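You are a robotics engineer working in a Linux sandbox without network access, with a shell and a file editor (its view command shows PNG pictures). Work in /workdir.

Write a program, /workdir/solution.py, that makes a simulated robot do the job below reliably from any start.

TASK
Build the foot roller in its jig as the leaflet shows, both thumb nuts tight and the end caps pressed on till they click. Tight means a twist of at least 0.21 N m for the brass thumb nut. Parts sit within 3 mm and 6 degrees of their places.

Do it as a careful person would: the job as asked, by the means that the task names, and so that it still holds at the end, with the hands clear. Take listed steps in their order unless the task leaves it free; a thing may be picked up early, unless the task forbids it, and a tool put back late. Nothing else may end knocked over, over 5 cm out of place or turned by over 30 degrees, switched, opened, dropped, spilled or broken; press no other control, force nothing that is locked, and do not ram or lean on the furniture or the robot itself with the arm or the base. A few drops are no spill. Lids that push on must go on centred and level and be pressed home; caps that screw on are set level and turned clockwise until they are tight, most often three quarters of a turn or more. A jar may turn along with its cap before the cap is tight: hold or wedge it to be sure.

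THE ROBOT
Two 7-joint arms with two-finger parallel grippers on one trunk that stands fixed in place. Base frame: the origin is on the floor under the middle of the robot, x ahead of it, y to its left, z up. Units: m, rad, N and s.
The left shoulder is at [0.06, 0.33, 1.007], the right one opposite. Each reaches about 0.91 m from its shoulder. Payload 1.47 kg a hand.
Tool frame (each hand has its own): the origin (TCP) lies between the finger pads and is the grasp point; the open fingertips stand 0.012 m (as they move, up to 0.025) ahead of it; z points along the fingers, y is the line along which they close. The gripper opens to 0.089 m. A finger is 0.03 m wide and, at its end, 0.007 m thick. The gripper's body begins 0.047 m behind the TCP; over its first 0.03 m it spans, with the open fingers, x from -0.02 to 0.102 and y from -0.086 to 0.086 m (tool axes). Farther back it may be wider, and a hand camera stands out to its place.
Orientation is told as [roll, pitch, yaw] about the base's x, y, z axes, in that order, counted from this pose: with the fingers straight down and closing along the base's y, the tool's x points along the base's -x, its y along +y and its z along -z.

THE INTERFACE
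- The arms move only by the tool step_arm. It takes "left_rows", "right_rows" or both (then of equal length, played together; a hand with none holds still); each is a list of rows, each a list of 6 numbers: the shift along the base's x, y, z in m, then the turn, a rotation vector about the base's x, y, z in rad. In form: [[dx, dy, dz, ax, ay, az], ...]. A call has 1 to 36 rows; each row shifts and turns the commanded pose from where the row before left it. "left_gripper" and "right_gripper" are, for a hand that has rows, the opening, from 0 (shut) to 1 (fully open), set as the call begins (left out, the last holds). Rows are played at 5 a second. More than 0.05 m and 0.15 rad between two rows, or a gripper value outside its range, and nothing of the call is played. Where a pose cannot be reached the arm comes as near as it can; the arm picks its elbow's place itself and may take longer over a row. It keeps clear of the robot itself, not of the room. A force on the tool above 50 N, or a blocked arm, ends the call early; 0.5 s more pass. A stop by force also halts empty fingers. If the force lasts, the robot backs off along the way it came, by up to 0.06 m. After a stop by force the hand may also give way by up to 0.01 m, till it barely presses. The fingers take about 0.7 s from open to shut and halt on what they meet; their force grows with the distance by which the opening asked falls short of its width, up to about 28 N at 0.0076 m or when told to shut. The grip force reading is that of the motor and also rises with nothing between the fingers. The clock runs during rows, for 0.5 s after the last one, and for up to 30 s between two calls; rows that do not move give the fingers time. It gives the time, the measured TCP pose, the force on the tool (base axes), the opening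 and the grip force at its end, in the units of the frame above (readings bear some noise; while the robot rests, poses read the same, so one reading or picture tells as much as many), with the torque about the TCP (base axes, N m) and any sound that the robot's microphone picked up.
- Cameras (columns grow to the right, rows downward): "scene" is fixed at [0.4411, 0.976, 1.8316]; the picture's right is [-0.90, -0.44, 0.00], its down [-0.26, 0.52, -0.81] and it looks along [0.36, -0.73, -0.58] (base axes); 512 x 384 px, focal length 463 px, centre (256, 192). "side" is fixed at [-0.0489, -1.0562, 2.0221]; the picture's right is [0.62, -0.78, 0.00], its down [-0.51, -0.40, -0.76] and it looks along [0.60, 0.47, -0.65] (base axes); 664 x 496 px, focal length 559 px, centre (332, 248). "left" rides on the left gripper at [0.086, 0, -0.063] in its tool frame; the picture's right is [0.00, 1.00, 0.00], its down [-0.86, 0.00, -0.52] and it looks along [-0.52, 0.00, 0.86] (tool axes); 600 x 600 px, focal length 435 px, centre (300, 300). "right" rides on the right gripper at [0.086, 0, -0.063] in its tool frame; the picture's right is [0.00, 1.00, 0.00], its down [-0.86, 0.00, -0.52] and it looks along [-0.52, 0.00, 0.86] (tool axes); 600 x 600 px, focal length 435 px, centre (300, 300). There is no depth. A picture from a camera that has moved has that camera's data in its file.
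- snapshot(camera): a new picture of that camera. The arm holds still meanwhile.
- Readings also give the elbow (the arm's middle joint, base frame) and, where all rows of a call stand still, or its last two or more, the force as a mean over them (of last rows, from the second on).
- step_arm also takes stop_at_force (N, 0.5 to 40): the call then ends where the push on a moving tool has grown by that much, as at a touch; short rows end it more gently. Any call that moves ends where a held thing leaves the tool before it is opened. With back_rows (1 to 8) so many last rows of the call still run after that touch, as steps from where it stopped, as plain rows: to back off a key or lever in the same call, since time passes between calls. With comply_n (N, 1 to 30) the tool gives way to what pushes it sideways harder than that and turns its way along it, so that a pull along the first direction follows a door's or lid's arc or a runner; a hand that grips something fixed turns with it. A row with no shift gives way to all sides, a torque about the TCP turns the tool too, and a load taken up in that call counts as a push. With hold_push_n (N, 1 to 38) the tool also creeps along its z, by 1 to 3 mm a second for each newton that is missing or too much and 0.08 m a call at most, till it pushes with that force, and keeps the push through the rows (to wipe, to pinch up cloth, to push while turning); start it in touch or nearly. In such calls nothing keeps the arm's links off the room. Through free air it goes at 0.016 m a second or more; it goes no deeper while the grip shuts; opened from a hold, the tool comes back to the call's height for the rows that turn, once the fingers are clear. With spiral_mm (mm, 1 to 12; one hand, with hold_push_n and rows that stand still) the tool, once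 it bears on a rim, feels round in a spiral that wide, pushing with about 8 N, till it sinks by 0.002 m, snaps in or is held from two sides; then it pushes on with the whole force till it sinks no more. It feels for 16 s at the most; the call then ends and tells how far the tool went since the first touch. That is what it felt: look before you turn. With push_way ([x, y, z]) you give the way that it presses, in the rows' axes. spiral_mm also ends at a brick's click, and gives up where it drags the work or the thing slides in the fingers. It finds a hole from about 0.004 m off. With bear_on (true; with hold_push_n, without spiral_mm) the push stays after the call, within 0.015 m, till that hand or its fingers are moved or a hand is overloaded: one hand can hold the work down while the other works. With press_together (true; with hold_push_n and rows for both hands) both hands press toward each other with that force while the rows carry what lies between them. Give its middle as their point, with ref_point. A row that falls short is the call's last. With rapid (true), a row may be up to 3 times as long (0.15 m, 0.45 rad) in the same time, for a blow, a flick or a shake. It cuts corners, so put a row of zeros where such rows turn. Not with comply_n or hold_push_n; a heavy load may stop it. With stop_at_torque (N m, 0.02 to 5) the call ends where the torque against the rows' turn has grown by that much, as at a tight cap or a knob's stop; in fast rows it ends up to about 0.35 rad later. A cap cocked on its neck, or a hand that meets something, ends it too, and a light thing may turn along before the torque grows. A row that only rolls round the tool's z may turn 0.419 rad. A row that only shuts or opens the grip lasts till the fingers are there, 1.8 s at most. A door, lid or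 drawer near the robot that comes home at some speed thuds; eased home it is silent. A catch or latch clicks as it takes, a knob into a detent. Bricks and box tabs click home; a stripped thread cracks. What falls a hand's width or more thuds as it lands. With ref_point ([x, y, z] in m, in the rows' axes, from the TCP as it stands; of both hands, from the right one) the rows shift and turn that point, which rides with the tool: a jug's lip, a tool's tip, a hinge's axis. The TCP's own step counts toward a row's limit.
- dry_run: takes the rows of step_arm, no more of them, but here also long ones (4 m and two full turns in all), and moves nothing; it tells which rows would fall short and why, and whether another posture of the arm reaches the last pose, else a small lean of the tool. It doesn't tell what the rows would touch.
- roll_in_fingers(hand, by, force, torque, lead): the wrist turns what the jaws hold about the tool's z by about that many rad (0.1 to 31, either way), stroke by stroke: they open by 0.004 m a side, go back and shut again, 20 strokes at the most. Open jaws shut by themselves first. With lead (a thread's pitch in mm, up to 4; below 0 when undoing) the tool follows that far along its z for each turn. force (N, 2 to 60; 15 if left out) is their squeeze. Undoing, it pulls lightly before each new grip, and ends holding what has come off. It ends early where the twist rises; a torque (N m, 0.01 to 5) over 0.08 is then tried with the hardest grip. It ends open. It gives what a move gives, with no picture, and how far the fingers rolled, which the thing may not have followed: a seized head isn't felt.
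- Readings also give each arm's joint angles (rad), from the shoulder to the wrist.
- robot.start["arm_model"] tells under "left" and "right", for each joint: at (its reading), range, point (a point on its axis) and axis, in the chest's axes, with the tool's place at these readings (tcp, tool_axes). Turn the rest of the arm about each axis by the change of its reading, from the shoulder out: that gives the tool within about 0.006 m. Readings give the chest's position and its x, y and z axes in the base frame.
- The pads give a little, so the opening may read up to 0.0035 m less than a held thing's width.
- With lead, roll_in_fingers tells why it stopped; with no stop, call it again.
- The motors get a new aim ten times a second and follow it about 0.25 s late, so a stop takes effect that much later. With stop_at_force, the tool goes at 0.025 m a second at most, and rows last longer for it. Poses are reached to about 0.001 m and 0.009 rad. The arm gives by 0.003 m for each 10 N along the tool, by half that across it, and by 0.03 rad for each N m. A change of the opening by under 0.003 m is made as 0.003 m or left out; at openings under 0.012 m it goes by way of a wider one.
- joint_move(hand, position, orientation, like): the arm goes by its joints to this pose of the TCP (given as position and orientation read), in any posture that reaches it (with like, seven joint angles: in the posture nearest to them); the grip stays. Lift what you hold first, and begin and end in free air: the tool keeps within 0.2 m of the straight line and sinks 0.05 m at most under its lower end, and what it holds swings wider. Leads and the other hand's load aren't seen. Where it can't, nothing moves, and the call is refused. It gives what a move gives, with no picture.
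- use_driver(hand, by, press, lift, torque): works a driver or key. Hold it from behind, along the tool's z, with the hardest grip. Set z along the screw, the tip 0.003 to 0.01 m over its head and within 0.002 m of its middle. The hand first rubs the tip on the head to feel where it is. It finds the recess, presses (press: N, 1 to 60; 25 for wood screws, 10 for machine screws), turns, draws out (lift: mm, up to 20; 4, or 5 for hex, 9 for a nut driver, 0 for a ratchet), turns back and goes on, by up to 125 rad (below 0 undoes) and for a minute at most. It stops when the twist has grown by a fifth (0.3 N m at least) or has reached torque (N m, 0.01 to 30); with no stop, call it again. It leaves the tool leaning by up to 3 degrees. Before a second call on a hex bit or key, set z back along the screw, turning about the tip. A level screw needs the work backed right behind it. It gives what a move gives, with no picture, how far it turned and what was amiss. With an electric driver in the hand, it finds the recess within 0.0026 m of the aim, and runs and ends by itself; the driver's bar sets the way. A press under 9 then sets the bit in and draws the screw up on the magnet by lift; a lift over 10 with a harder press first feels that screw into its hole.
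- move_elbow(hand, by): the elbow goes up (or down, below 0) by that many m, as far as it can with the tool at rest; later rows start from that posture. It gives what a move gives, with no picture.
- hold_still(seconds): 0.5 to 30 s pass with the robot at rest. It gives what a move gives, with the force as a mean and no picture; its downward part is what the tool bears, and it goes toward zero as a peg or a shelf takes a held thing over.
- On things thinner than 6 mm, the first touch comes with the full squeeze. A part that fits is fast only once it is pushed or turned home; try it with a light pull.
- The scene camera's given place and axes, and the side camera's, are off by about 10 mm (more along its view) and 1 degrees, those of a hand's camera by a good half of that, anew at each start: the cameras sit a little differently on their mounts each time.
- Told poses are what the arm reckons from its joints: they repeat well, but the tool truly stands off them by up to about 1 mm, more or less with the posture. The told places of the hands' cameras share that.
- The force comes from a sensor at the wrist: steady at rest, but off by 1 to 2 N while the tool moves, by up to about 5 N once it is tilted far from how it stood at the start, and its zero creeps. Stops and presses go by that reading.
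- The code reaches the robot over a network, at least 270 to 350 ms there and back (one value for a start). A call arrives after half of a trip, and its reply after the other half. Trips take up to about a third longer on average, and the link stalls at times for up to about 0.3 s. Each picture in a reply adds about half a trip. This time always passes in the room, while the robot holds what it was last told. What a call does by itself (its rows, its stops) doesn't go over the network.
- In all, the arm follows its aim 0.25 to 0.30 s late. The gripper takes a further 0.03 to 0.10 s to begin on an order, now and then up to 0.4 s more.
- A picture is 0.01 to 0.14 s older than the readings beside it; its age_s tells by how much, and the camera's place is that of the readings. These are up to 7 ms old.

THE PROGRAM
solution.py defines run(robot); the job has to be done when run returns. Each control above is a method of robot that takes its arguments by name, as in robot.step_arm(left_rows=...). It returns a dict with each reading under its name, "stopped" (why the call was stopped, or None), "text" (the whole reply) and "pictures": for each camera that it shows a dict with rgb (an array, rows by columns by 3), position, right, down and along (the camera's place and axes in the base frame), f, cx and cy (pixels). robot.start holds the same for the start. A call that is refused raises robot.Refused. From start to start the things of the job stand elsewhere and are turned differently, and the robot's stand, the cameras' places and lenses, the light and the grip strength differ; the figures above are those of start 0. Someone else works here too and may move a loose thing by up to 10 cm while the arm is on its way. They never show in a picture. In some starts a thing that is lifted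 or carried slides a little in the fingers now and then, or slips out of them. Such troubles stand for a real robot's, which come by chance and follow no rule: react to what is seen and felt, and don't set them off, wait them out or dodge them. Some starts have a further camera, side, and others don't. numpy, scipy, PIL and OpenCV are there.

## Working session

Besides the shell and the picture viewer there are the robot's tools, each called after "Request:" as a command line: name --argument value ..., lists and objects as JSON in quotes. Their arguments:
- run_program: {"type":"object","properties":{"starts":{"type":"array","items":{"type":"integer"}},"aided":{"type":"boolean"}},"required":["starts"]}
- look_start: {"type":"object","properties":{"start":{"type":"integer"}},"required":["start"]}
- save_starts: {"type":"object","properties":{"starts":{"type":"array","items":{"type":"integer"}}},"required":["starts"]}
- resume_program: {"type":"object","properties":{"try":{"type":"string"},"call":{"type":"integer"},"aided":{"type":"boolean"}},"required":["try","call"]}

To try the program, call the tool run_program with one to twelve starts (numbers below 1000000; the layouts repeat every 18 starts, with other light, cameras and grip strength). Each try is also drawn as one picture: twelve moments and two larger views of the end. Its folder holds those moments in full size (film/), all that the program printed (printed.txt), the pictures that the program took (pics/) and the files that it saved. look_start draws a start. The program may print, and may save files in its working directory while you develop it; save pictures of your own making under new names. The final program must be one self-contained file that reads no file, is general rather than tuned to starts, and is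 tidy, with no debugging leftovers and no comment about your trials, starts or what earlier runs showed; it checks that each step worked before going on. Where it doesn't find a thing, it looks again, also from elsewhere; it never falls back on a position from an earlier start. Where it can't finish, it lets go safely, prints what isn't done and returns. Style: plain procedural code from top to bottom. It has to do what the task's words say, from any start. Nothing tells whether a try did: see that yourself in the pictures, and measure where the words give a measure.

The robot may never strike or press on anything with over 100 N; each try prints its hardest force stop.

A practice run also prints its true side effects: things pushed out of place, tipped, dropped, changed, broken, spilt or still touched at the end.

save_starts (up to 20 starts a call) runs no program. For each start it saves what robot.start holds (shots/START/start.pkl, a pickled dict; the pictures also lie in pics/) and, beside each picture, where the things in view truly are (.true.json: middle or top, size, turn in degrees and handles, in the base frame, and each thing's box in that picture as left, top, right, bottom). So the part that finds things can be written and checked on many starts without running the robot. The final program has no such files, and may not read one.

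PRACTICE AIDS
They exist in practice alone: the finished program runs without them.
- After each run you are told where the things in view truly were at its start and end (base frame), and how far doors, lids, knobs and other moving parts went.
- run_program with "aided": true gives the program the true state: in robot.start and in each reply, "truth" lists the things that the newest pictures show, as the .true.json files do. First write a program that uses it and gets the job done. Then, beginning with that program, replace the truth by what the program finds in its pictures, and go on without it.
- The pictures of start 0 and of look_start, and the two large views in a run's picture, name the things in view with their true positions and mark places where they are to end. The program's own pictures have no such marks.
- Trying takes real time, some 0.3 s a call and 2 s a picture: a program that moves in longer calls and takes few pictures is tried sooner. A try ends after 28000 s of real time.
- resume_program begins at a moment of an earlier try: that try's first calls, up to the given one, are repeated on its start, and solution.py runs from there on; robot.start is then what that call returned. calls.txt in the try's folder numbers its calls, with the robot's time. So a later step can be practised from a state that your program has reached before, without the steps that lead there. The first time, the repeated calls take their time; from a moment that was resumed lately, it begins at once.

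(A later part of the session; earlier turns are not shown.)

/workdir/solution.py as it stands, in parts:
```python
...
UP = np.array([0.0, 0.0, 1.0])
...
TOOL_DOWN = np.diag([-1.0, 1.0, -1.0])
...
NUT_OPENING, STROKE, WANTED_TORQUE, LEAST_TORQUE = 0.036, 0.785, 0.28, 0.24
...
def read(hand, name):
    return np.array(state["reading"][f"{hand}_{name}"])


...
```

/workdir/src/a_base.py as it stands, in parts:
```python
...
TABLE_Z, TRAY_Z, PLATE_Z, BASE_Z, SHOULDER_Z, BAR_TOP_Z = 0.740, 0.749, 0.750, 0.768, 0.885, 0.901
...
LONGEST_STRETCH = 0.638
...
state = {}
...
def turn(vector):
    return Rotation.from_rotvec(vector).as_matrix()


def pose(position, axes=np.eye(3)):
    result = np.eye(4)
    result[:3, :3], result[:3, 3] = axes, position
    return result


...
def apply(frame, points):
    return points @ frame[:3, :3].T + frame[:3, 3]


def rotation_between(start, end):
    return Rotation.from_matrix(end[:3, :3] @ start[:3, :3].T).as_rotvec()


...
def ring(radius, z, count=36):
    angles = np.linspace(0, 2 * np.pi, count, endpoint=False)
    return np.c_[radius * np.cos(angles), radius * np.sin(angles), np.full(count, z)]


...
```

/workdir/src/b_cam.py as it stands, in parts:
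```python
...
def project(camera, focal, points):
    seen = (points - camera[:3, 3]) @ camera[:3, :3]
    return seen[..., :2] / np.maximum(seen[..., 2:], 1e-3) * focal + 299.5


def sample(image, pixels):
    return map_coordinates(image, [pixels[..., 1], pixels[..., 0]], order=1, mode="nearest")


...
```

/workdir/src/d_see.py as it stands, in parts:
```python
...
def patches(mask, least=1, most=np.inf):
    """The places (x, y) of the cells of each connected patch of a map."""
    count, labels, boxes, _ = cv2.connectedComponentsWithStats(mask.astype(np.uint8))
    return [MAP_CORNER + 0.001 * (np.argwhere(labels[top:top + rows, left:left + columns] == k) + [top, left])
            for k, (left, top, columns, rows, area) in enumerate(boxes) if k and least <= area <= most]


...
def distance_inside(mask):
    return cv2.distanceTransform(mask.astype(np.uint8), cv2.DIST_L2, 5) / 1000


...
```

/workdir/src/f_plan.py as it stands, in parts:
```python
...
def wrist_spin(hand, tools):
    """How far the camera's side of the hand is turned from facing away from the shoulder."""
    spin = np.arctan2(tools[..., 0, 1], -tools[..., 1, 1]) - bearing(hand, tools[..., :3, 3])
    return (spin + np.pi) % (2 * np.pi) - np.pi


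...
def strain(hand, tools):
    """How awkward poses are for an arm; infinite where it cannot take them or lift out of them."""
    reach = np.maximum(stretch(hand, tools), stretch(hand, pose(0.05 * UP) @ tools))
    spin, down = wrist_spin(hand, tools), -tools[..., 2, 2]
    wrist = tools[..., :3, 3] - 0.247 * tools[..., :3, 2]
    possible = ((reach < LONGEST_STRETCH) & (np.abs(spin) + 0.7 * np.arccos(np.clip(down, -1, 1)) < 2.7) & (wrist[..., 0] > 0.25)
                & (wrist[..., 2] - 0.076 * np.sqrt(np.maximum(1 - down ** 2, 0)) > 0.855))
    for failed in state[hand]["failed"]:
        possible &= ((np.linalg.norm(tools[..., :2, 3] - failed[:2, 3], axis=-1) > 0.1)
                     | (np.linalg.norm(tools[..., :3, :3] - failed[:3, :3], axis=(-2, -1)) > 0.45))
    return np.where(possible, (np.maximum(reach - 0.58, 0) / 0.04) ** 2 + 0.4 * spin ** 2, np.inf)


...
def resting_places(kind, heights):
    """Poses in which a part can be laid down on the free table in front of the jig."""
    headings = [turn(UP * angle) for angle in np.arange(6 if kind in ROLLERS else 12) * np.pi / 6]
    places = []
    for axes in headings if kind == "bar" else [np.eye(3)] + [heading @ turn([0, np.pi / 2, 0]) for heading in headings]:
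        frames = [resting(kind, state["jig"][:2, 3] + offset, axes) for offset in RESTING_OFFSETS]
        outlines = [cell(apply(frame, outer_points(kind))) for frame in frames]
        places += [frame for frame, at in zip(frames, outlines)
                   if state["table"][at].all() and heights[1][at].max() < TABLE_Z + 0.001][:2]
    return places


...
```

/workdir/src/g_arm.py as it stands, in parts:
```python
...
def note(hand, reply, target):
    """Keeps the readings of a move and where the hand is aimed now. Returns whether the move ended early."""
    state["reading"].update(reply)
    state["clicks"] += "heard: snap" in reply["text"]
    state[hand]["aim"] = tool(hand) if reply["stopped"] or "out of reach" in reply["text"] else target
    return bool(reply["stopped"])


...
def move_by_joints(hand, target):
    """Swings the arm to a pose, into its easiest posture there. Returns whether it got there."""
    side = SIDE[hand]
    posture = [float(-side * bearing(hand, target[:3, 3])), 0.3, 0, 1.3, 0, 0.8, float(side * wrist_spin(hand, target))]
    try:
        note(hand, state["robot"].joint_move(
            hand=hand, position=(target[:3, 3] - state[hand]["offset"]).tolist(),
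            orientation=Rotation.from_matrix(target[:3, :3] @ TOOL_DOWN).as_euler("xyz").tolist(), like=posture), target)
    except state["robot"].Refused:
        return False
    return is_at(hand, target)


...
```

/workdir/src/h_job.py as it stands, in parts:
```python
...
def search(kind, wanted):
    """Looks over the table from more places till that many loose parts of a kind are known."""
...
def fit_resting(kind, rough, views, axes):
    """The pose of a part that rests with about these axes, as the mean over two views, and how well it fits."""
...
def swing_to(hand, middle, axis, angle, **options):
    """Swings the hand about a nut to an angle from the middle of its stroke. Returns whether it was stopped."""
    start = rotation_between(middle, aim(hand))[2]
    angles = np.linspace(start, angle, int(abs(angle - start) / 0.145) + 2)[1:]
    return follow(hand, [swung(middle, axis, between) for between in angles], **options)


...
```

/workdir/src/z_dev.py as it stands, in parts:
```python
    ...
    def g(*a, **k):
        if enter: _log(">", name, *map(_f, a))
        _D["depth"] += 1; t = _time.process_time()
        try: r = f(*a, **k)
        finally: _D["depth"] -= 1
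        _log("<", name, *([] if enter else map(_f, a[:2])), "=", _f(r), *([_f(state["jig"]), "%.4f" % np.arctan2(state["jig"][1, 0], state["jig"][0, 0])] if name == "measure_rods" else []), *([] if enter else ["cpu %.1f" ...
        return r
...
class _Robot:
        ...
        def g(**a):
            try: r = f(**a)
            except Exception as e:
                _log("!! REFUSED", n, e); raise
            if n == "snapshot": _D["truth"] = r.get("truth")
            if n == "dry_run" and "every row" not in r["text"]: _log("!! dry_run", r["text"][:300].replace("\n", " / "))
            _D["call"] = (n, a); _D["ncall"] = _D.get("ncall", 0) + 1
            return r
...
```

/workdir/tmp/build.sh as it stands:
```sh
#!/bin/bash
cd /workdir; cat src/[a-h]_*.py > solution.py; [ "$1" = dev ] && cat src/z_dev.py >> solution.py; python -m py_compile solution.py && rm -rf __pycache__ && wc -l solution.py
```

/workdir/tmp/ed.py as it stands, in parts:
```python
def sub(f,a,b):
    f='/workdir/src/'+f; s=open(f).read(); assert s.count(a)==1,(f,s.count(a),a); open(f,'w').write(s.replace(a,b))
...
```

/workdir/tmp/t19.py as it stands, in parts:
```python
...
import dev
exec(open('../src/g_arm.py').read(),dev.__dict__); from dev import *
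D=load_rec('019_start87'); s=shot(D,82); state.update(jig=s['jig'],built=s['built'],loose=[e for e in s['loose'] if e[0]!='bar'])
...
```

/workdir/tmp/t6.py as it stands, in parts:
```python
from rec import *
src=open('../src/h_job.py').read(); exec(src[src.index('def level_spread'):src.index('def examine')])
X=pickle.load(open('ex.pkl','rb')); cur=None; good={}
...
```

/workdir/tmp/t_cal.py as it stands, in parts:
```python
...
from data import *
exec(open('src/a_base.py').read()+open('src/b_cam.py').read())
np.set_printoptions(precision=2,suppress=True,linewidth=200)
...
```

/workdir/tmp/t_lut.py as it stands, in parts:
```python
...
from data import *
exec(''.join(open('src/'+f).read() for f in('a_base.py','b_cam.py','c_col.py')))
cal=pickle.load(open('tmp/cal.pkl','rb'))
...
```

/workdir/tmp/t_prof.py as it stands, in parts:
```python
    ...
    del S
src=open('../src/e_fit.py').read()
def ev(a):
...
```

```bash
cd /workdir/tmp && cat > t27.py <<'EOF'
# torque traces in final_twist, minus the open-finger zero afterwards
import re,glob,sys,numpy as np
for f in sorted(sum((glob.glob('/workdir/runs/%s_*/log.txt'%a) for a in sys.argv[1:]),[])):
    cur=None
    for l in open(f):
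        m=re.search(r'> final_twist \w+ \[(.*)\]',l)
        if m: cur=(np.array(m[1].split(),float),[]); continue
        if cur and '< final_twist' in l:
            T=np.array(cur[1]); z0,z1=T[:6,0].mean(),T[-6:,0].mean(); g=T[7:-7]
            if float(l.split('=')[1])>.1: print(f[14:26],l.split('=')[1].strip(),'grip %.0f'%g[:,1].mean(),'zero %.2f>%.2f'%(z0,z1),'n',len(g),'last',(g[-5:,0]-z1).round(2))
            cur=None
        m=re.search(r'(\S+) (\S+) (\S+) e\(.*F \[(.*?)\] Tz (\S+) w \S+ (\S+)',l)
        if cur and m:
            p=np.array(m.group(1,2,3),float); F=np.array(m[4].split(','),float)
            cur[1].append((float(m[5])+np.cross(p-cur[0],F)[2],float(m[6])))
EOF
python t27.py 020 019 | cut -c1-110; cat ../runs/0*/log.txt | grep -c crack
```

```text
019_start72/ 0.2953 grip 28 zero 0.08>-0.00 n 42 last [0.14 0.23 0.26 0.29 0.34]
019_start72/ 0.1377 grip 28 zero 0.02>-0.02 n 42 last [ 0.09  0.01 -0.02 -0.08 -0.02]
019_start72/ 0.3111 grip 28 zero 0.03>0.02 n 3 last [0.27 0.28 0.38]
019_start73/ 0.287 grip 28 zero -0.01>0.03 n 18 last [0.19 0.23 0.23 0.26 0.36]
019_start73/ 0.2876 grip 28 zero 0.02>0.04 n 18 last [0.1  0.15 0.19 0.33 0.34]
019_start74/ 0.3223 grip 28 zero -0.05>-0.07 n 6 last [0.24 0.13 0.29 0.29 0.4 ]
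019_start74/ 0.2898 grip 28 zero 0.04>0.04 n 14 last [0.01 0.11 0.23 0.35 0.3 ]
019_start75/ 0.2792 grip 28 zero -0.02>-0.02 n 6 last [0.04 0.16 0.22 0.31 0.32]
019_start75/ 0.3289 grip 28 zero 0.02>0.04 n 18 last [0.05 0.09 0.28 0.32 0.38]
019_start76/ 0.2982 grip 28 zero 0.01>0.02 n 4 last [0.24 0.25 0.31 0.34]
019_start76/ 0.3417 grip 28 zero 0.02>0.00 n 17 last [0.07 0.1  0.33 0.35 0.35]
019_start77/ 0.2931 grip 28 zero 0.05>0.05 n 15 last [0.02 0.18 0.25 0.35 0.28]
019_start77/ 0.3312 grip 28 zero -0.01>-0.04 n 11 last [0.1  0.27 0.32 0.33 0.34]
019_start80/ 0.3524 grip 24 zero -0.06>-0.07 n 3 last [0.29 0.4  0.38]
019_start80/ 0.3755 grip 24 zero -0.07>-0.08 n 15 last [0.21 0.02 0.41 0.35 0.36]
019_start82/ 0.3252 grip 28 zero -0.03>-0.02 n 14 last [0.   0.15 0.24 0.32 0.4 ]
019_start82/ 0.3253 grip 28 zero -0.04>-0.03 n 3 last [0.26 0.34 0.37]
019_start83/ 0.2788 grip 28 zero -0.06>-0.03 n 6 last [0.03 0.14 0.28 0.26 0.28]
019_start83/ 0.2615 grip 28 zero 0.01>0.03 n 18 last [0.15 0.22 0.28 0.24 0.25]
019_start88/ 0.2999 grip 28 zero -0.00>-0.01 n 19 last [0.04 0.21 0.23 0.32 0.34]
019_start88/ 0.2997 grip 28 zero -0.01>-0.03 n 3 last [0.29 0.31 0.31]
020_start100 0.2884 grip 28 zero -0.02>-0.01 n 10 last [0.06 0.21 0.3  0.2  0.37]
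020_start100 0.2922 grip 28 zero 0.03>0.03 n 9 last [0.12 0.21 0.27 0.26 0.34]
020_start101 0.3322 grip 28 zero -0.02>-0.06 n 23 last [0.18 0.3  0.33 0.31 0.35]
020_start101 0.2725 grip 28 zero -0.05>-0.08 n 42 last [-0.1  -0.08  0.04  0.08  0.26]
020_start106 0.3053 grip 28 zero 0.00>-0.02 n 11 last [0.1  0.17 0.17 0.34 0.42]
020_start106 0.3016 grip 28 zero 0.00>0.01 n 18 last [0.03 0.15 0.23 0.32 0.34]
020_start107 0.233 grip 28 zero -0.01>0.05 n 19 last [-0.05  0.07  0.16  0.28  0.26]
020_start107 0.2934 grip 28 zero 0.02>0.05 n 22 last [-0.02  0.12  0.24  0.27  0.37]
020_start107 0.2635 grip 28 zero 0.02>0.04 n 17 last [0.22 0.19 0.24 0.26 0.3 ]
020_start80/ 0.3202 grip 24 zero -0.04>-0.06 n 14 last [0.1  0.23 0.25 0.35 0.37]
020_start80/ 0.3279 grip 24 zero -0.06>-0.05 n 15 last [0.21 0.24 0.31 0.27 0.4 ]
020_start82/ 0.2686 grip 28 zero -0.03>-0.02 n 17 last [0.03 0.05 0.18 0.29 0.33]
020_start82/ 0.3022 grip 28 zero -0.05>-0.04 n 5 last [0.25 0.22 0.26 0.31 0.33]
020_start86/ 0.3349 grip 28 zero 0.00>-0.03 n 5 last [0.23 0.29 0.34 0.3  0.37]
020_start86/ 0.3186 grip 28 zero -0.05>-0.07 n 3 last [0.37 0.29 0.3 ]
020_start87/ 0.3328 grip 28 zero -0.04>-0.06 n 21 last [0.27 0.28 0.29 0.31 0.39]
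020_start87/ 0.3254 grip 28 zero -0.03>-0.07 n 25 last [0.26 0.32 0.26 0.37 0.36]
020_start91/ 0.3078 grip 28 zero -0.04>-0.06 n 21 last [0.11 0.26 0.25 0.32 0.36]
020_start91/ 0.3438 grip 28 zero -0.07>-0.08 n 14 last [0.08 0.14 0.31 0.32 0.4 ]
020_start93/ 0.3546 grip 28 zero 0.00>-0.02 n 13 last [0.07 0.17 0.31 0.31 0.44]
020_start93/ 0.2993 grip 28 zero 0.03>0.02 n 17 last [0.06 0.2  0.24 0.39 0.28]
020_start95/ 0.2538 grip 28 zero -0.00>0.03 n 20 last [-0.    0.14  0.21  0.27  0.28]
020_start95/ 0.3777 grip 28 zero 0.09>0.10 n 3 last [0.38 0.37 0.39]
020_start96/ 0.3204 grip 28 zero 0.07>0.04 n 16 last [0.16 0.24 0.25 0.36 0.36]
020_start96/ 0.2905 grip 28 zero 0.04>0.04 n 5 last [0.23 0.13 0.21 0.3  0.36]
0
```

```bash
cd /workdir && cp solution.py tmp/sol_rev5_dev.py && tmp/build.sh && python -m pyflakes solution.py 2>&1 | head; python - <<'EOF'
import ast,re,collections
src=open('/workdir/solution.py').read(); t=ast.parse(src)
names=[n.name for n in t.body if isinstance(n,ast.FunctionDef)]+[x.id for n in t.body if isinstance(n,ast.Assign) for g in n.targets for x in ast.walk(g) if isinstance(x,ast.Name)]+[a.asname or a.name for n in t.body if isinstance(n,(ast.Import,ast.ImportFrom)) for a in n.names]
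used=collections.Counter(x.id for x in ast.walk(t) if isinstance(x,ast.Name) and isinstance(x.ctx,ast.Load))
print('unused',[n for n in names if not used[n]])
for f in t.body:
    if isinstance(f,ast.FunctionDef):
        st={x.id for x in ast.walk(f) if isinstance(x,ast.Name) and isinstance(x.ctx,ast.Store)}|{a.arg for a in f.args.args}
        ld={x.id for x in ast.walk(f) if isinstance(x,ast.Name) and isinstance(x.ctx,ast.Load)}
        if st-ld-{'_'}: print(f.name,st-ld)
print([i+1 for i,l in enumerate(src.split('\n')) if len(l)>125])
EOF
awk 'length>125 {print NR": "$0}' solution.py; grep -n "#" solution.py | grep -v "# ----"
```

```text
1340 solution.py
python3.13: No module named pyflakes
unused ['run']
patches {'count', '_'}
[62, 221, 488, 515, 563, 577, 584, 744, 760, 989, 1020, 1024, 1178]
62: SEARCH_OFFSETS = [(0, 0, 0)] + [(radius * np.cos(angle), radius * np.sin(angle), 0) for radius, first in ((0.0012, 0), (0.0022, 30))
221:     "ribbed": [(0.8, 0.53, 0.34), (1.26, 0.88, 0.73), (1.51, 1.1, 0.96), (1.96, 1.44, 1.31), (2.0, 1.55, 1.52), (1.22, 0.93, 0.89)],
488:         return np.concatenate([((project(view["camera"], view["focal"], apply(frame, points)) - edges) * normals).sum(1)[found]
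515:                                     - sample(view["light"], pixels_at(start, 1.4, shifts)), 25, axis=-1) for start in starts])
563:     possible = ((reach < LONGEST_STRETCH) & (np.abs(spin) + 0.7 * np.arccos(np.clip(down, -1, 1)) < 2.7) & (wrist[..., 0] > 0.25)
577:     heights = np.maximum(heights, TABLE_Z + np.minimum(0.006 * cv2.distanceTransform(state["leaflet"], cv2.DIST_L2, 5), 0.35))
584:     half = np.vstack([np.stack(np.meshgrid(*[np.linspace(a, b, int((b - a) / 0.012) + 2) for a, b in zip(*box)]), -1).reshape(-1, 3)
744:     return [[*(end[:3, 3] - start[:3, 3]).tolist(), *rotation_between(start, end).tolist()] for start, end in zip(path, path[1:])]
760:     return [pose(start[:3, 3] + share * shift, turn(share * rotation) @ start[:3, :3]) for share in np.arange(1, count + 1) / count]
989:     return max((fit_resting(kind, rough, views, axes) for axes in postures), key=lambda fit: fit[1] + 0.04 * fit[0][2, 2] ** 3)
1020:     top = middle + np.vstack([ring(share * radius, rise * half_height)[11:26] for share, rise in ((0.6, 1), (0.75, 1), (0.9, 0.7))])
1024:         if sample(made_of(view["material"], *MADE_OF[kind]).astype(float), project(view["camera"], view["focal"], top)).mean() > 0.6:
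1178:     costs = [max(strain(hand, swung(option, point, angle)) for angle in (-swing, swing)) + 20 * (1 + option[2, 2]) for option in options]
39:# Half the width and half the height of each part, and the materials that it may look like.
46:# Outlines: (radius, height) of the round parts; (end, corner radius) and (inset, height) of the bar.
55:# The tilts from upright at which a small part can come to rest on its side.
60:# Height of a part's middle when it is let go on its rod.
66:# How far back from a part the hand stands to look at it, and how far it turns aside.
216:# Shades of each material, dark to bright, as multiples of the table's colour.
1048:            if abs(seen[2, 2]) > 0.85:  # A lying part shows end on, which tells little.
```

```bash
cd /workdir/tmp && python - <<'EOF'
from ed import *
sub('a_base.py','''SEARCH_OFFSETS = [(0, 0, 0)] + [(radius * np.cos(angle), radius * np.sin(angle), 0) for radius, first in ((0.0012, 0), (0.0022, 30))
                                for angle''','''SEARCH_OFFSETS = [(0, 0, 0)] + [(radius * np.cos(angle), radius * np.sin(angle), 0)
                                for radius, first in ((0.0012, 0), (0.0022, 30))
                                for angle''')
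sub('c_col.py','''(1.96, 1.44, 1.31), (2.0, 1.55, 1.52), (1.22, 0.93, 0.89)],''','''(1.96, 1.44, 1.31), (2.0, 1.55, 1.52),
               (1.22, 0.93, 0.89)],''')
sub('d_see.py','count, labels, boxes, _ =','_, labels, boxes, _ =')
sub('e_fit.py','''        return np.concatenate([((project(view["camera"], view["focal"], apply(frame, points)) - edges) * normals).sum(1)[found]
''','''        return np.concatenate([((project(view["camera"], view["focal"], apply(frame, points)) - edges) * normals).sum(1)[found]
''')
import re,glob
# one helper for the many projections into a view
n=0
for f in sorted(glob.glob('/workdir/src/[a-h]_*.py')):
    s=open(f).read(); s2=s.replace('project(view["camera"], view["focal"], ','pixels_of(view, '); n+=s.count('project(view["camera"], view["focal"], '); open(f,'w').write(s2)
print(n)
sub('b_cam.py','''def sample(image, pixels):''','''def pixels_of(view, points):
    return project(view["camera"], view["focal"], points)


def sample(image, pixels):''')
sub('e_fit.py','''25, axis=-1) for start in starts])''','''25, axis=-1)
                      for start in starts])''')
sub('f_plan.py','''    possible = ((reach < LONGEST_STRETCH) & (np.abs(spin) + 0.7 * np.arccos(np.clip(down, -1, 1)) < 2.7) & (wrist[..., 0] > 0.25)
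                & (wrist[..., 2] - 0.076 * np.sqrt(np.maximum(1 - down ** 2, 0)) > 0.855))''','''    possible = ((reach < LONGEST_STRETCH) & (np.abs(spin) + 0.7 * tilt < 2.7)
                & (wrist[..., 0] > 0.25) & (wrist[..., 2] - 0.076 * np.sin(tilt) > 0.855))''')
sub('f_plan.py','spin, down = wrist_spin(hand, tools), -tools[..., 2, 2]','spin, tilt = wrist_spin(hand, tools), np.arccos(np.clip(-tools[..., 2, 2], -1, 1))')
sub('f_plan.py','''    heights = np.maximum(heights, TABLE_Z + np.minimum(0.006 * cv2.distanceTransform(state["leaflet"], cv2.DIST_L2, 5), 0.35))
''','''    heights = np.maximum(heights, TABLE_Z + np.minimum(6 * distance_inside(state["leaflet"]), 0.35))
''')
sub('f_plan.py','''    half = np.vstack([np.stack(np.meshgrid(*[np.linspace(a, b, int((b - a) / 0.012) + 2) for a, b in zip(*box)]), -1).reshape(-1, 3)
                      for box in zip(np.minimum(low, wide_low), np.maximum(high, wide_high))])
''','''    grids = [np.meshgrid(*[np.linspace(a, b, int((b - a) / 0.012) + 2) for a, b in zip(*box)])
             for box in zip(np.minimum(low, wide_low), np.maximum(high, wide_high))]
    half = np.vstack([np.stack(grid, -1).reshape(-1, 3) for grid in grids])
''')
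sub('g_arm.py','''*rotation_between(start, end).tolist()] for start, end in zip(path, path[1:])]''','''*rotation_between(start, end).tolist()]
            for start, end in zip(path, path[1:])]''')
sub('g_arm.py','''    return [pose(start[:3, 3] + share * shift, turn(share * rotation) @ start[:3, :3]) for share in np.arange(1, count + 1) / count]''','''    return [pose(start[:3, 3] + share * shift, turn(share * rotation) @ start[:3, :3])
            for share in np.arange(1, count + 1) / count]''')
sub('h_job.py','''    return max((fit_resting(kind, rough, views, axes) for axes in postures), key=lambda fit: fit[1] + 0.04 * fit[0][2, 2] ** 3)''','''    fits = [fit_resting(kind, rough, views, axes) for axes in postures]
    return max(fits, key=lambda fit: fit[1] + 0.04 * fit[0][2, 2] ** 3)''')
sub('h_job.py','''    top = middle + np.vstack([ring(share * radius, rise * half_height)[11:26] for share, rise in ((0.6, 1), (0.75, 1), (0.9, 0.7))])''','''    top = middle + np.vstack([ring(share * radius, rise * half_height)[11:26]
                              for share, rise in ((0.6, 1), (0.75, 1), (0.9, 0.7))])''')
sub('h_job.py',''' + 20 * (1 + option[2, 2]) for option in options]''',''' + 20 * (1 + option[2, 2])
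             for option in options]''')
EOF
./build.sh; awk 'length>120 {print NR": "$0}' ../solution.py
```

```text
8
1353 solution.py
513:         return pose(guess[:3, 3] * [1, 1, 0] + change[:3] * spread[:3], turn(UP * change[3] * spread[3]) @ guess[:3, :3])
671:     """The pose of a part that rests with these axes on the table or a tray. The bar may hide its tray but for the ends."""
682:     for axes in headings if kind == "bar" else [np.eye(3)] + [heading @ turn([0, np.pi / 2, 0]) for heading in headings]:
832:             orientation=Rotation.from_matrix(target[:3, :3] @ TOOL_DOWN).as_euler("xyz").tolist(), like=posture), target)
1257:         stopped = swing_to(hand, middle, axis, -STROKE, stop_at_torque=allowed + float(np.clip(np.mean(drifts), 0, 0.15)))
```

```bash
cd /workdir/tmp && python - <<'EOF'
from ed import *
sub('e_fit.py','''        return pose(guess[:3, 3] * [1, 1, 0] + change[:3] * spread[:3], turn(UP * change[3] * spread[3]) @ guess[:3, :3])''','''        *shift, yaw = change * spread
        return pose(guess[:3, 3] * [1, 1, 0] + shift, turn(UP * yaw) @ guess[:3, :3])''')
sub('f_plan.py','''on the table or a tray. The bar may hide its tray but for the ends."""''','''on the table or, if it overlaps one, on a tray."""''')
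sub('f_plan.py','''    places = []
    for axes in headings if kind == "bar" else [np.eye(3)] + [heading @ turn([0, np.pi / 2, 0]) for heading in headings]:
''','''    postures = headings if kind == "bar" else [np.eye(3)] + [heading @ turn([0, np.pi / 2, 0]) for heading in headings]
    places = []
    for axes in postures:
''')
sub('g_arm.py','''    try:
        note(hand, state["robot"].joint_move(
            hand=hand, position=(target[:3, 3] - state[hand]["offset"]).tolist(),
            orientation=Rotation.from_matrix(target[:3, :3] @ TOOL_DOWN).as_euler("xyz").tolist(), like=posture), target)
    except state["robot"].Refused:
        return False
''','''    position = (target[:3, 3] - state[hand]["offset"]).tolist()
    orientation = Rotation.from_matrix(target[:3, :3] @ TOOL_DOWN).as_euler("xyz").tolist()
    try:
        reply = state["robot"].joint_move(hand=hand, position=position, orientation=orientation, like=posture)
    except state["robot"].Refused:
        return False
    note(hand, reply, target)
''')
sub('h_job.py','''        stopped = swing_to(hand, middle, axis, -STROKE, stop_at_torque=allowed + float(np.clip(np.mean(drifts), 0, 0.15)))
''','''        drift = float(np.clip(np.mean(drifts), 0, 0.15))
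        stopped = swing_to(hand, middle, axis, -STROKE, stop_at_torque=allowed + drift)
''')
EOF
./build.sh; awk 'length>120 {print NR": "$0}' ../solution.py; python t22.py 2>&1 | head -3; python t19.py; sed -n 1,25p t_plan.py
```

```text
1357 solution.py
019_start72 rough [ -3.2 -13. ] close [0.8 0.5] True [ 0.2 -0.4  0.5] 0.9s
019_start73 rough [ 4.7 -0.2] close [0.2 0.3] True [-0.1 -0.1  0.4] 0.9s
019_start74 rough [-2.1 -3.8] close [1.9 0.2] True [ 0.3 -0.2  1.3] 0.8s
[0.799 0.799 0.799 0.799 0.799 0.799 0.799 0.815 0.817 0.84  0.84  0.84  0.84  0.931 0.963 0.963 0.963 0.963 0.963 0.963 0.963 0.963 0.963 0.963 0.963 0.992]
[0.02  0.02  0.02  0.02  0.02  0.02  0.02  0.036 0.038 0.061 0.043 0.043 0.043 0.134 0.165 0.165 0.165 0.049 0.02  0.02  0.02  0.02  0.023 0.023 0.052 0.194]
[ 0.616 -0.461  0.748] [ 0.616 -0.461  0.757]
from dev import *
from multiprocessing import Pool
LY={(3,.531):4,(8,.672):83,(8,.806):169,(10,.748):173,(14,.515):97,(14,.459):180,(16,.706):175,(17,.614):89,(5,.786):179,(11,.734):0}
def one(i):
    S,T=setup(i); out=f'{i}: '
    state['jig']=find_jig(S[0]['view']); j0=state['jig']
    for k in (1,2):
        ok=measure_rods(S[k]["view"],range(4),.015); out+=f"{ok:d}{(state['jig'][:3,3]*1000).round(1)}{np.arctan2(state['jig'][1,0],state['jig'][0,0]):.3f} "; j=state['jig']; state['jig']=j0
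    state['jig']=j
    for s in S:
        if s['tag'] in('first','survey'): extend_maps(s['view'])
    for s in S:
        if s['tag'] in('first','survey'): update_loose_parts(s['view'])
    out+=f"n={len(state['loose'])}\n    "
    for n,(kind,P) in enumerate(state['loose']):
        t=min(T,key=lambda t:np.linalg.norm(t['centre'][:2]-P[:2,3]))
        if kind_of(t['name'])==kind and kind!='cap':
            P[:3,3]=t['centre']
            if t['tilt']>2: P[:3,:3]=turn(UP*np.radians(LY.get((i,t['centre'][0]),0)))@turn([0,np.radians(t['tilt']),0])
            else: P[2,3]=(TRAY_Z if t['foot_top_z'][0]>.745 else TABLE_Z)+SIZE[kind][1]
            if kind=='bar': P[:3,:3]=turn(UP*np.radians(t['yaw']+180))
            if t['tilt']<2 and (t['foot_top_z'][0]>.745)!=bool(state['tray'][cell(P[:3,3])]): out+='TRAY? '
    H=height_maps()[0]; im=cv2.applyColorMap(np.uint8(np.clip(np.sqrt(np.clip(H-.7399,0,1))*500,0,255)),cv2.COLORMAP_JET); im[state['table']==0]//=2
    jobs=[(k,r,BASE_Z+.019+.038*l) for l,L in enumerate(LAYERS) for r,k in enumerate(L)]+[('bar',0,.893),('nut',0,.91),('nut',3,.91),('cap',1,.909),('cap',2,.909)]
    for kind,rod,z in jobs:
```

```bash
cd /workdir && cp solution.py tmp/sol_rev5_clean.py && rm -rf tmp/src_rev5 && cp -r src tmp/src_rev5 && grep -c "_log\|truth" solution.py; du -sh runs; df -h /workdir | tail -1
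```

```text
0
2.7G	runs
/dev/vda        252G  4.2G   77G   6% /
```

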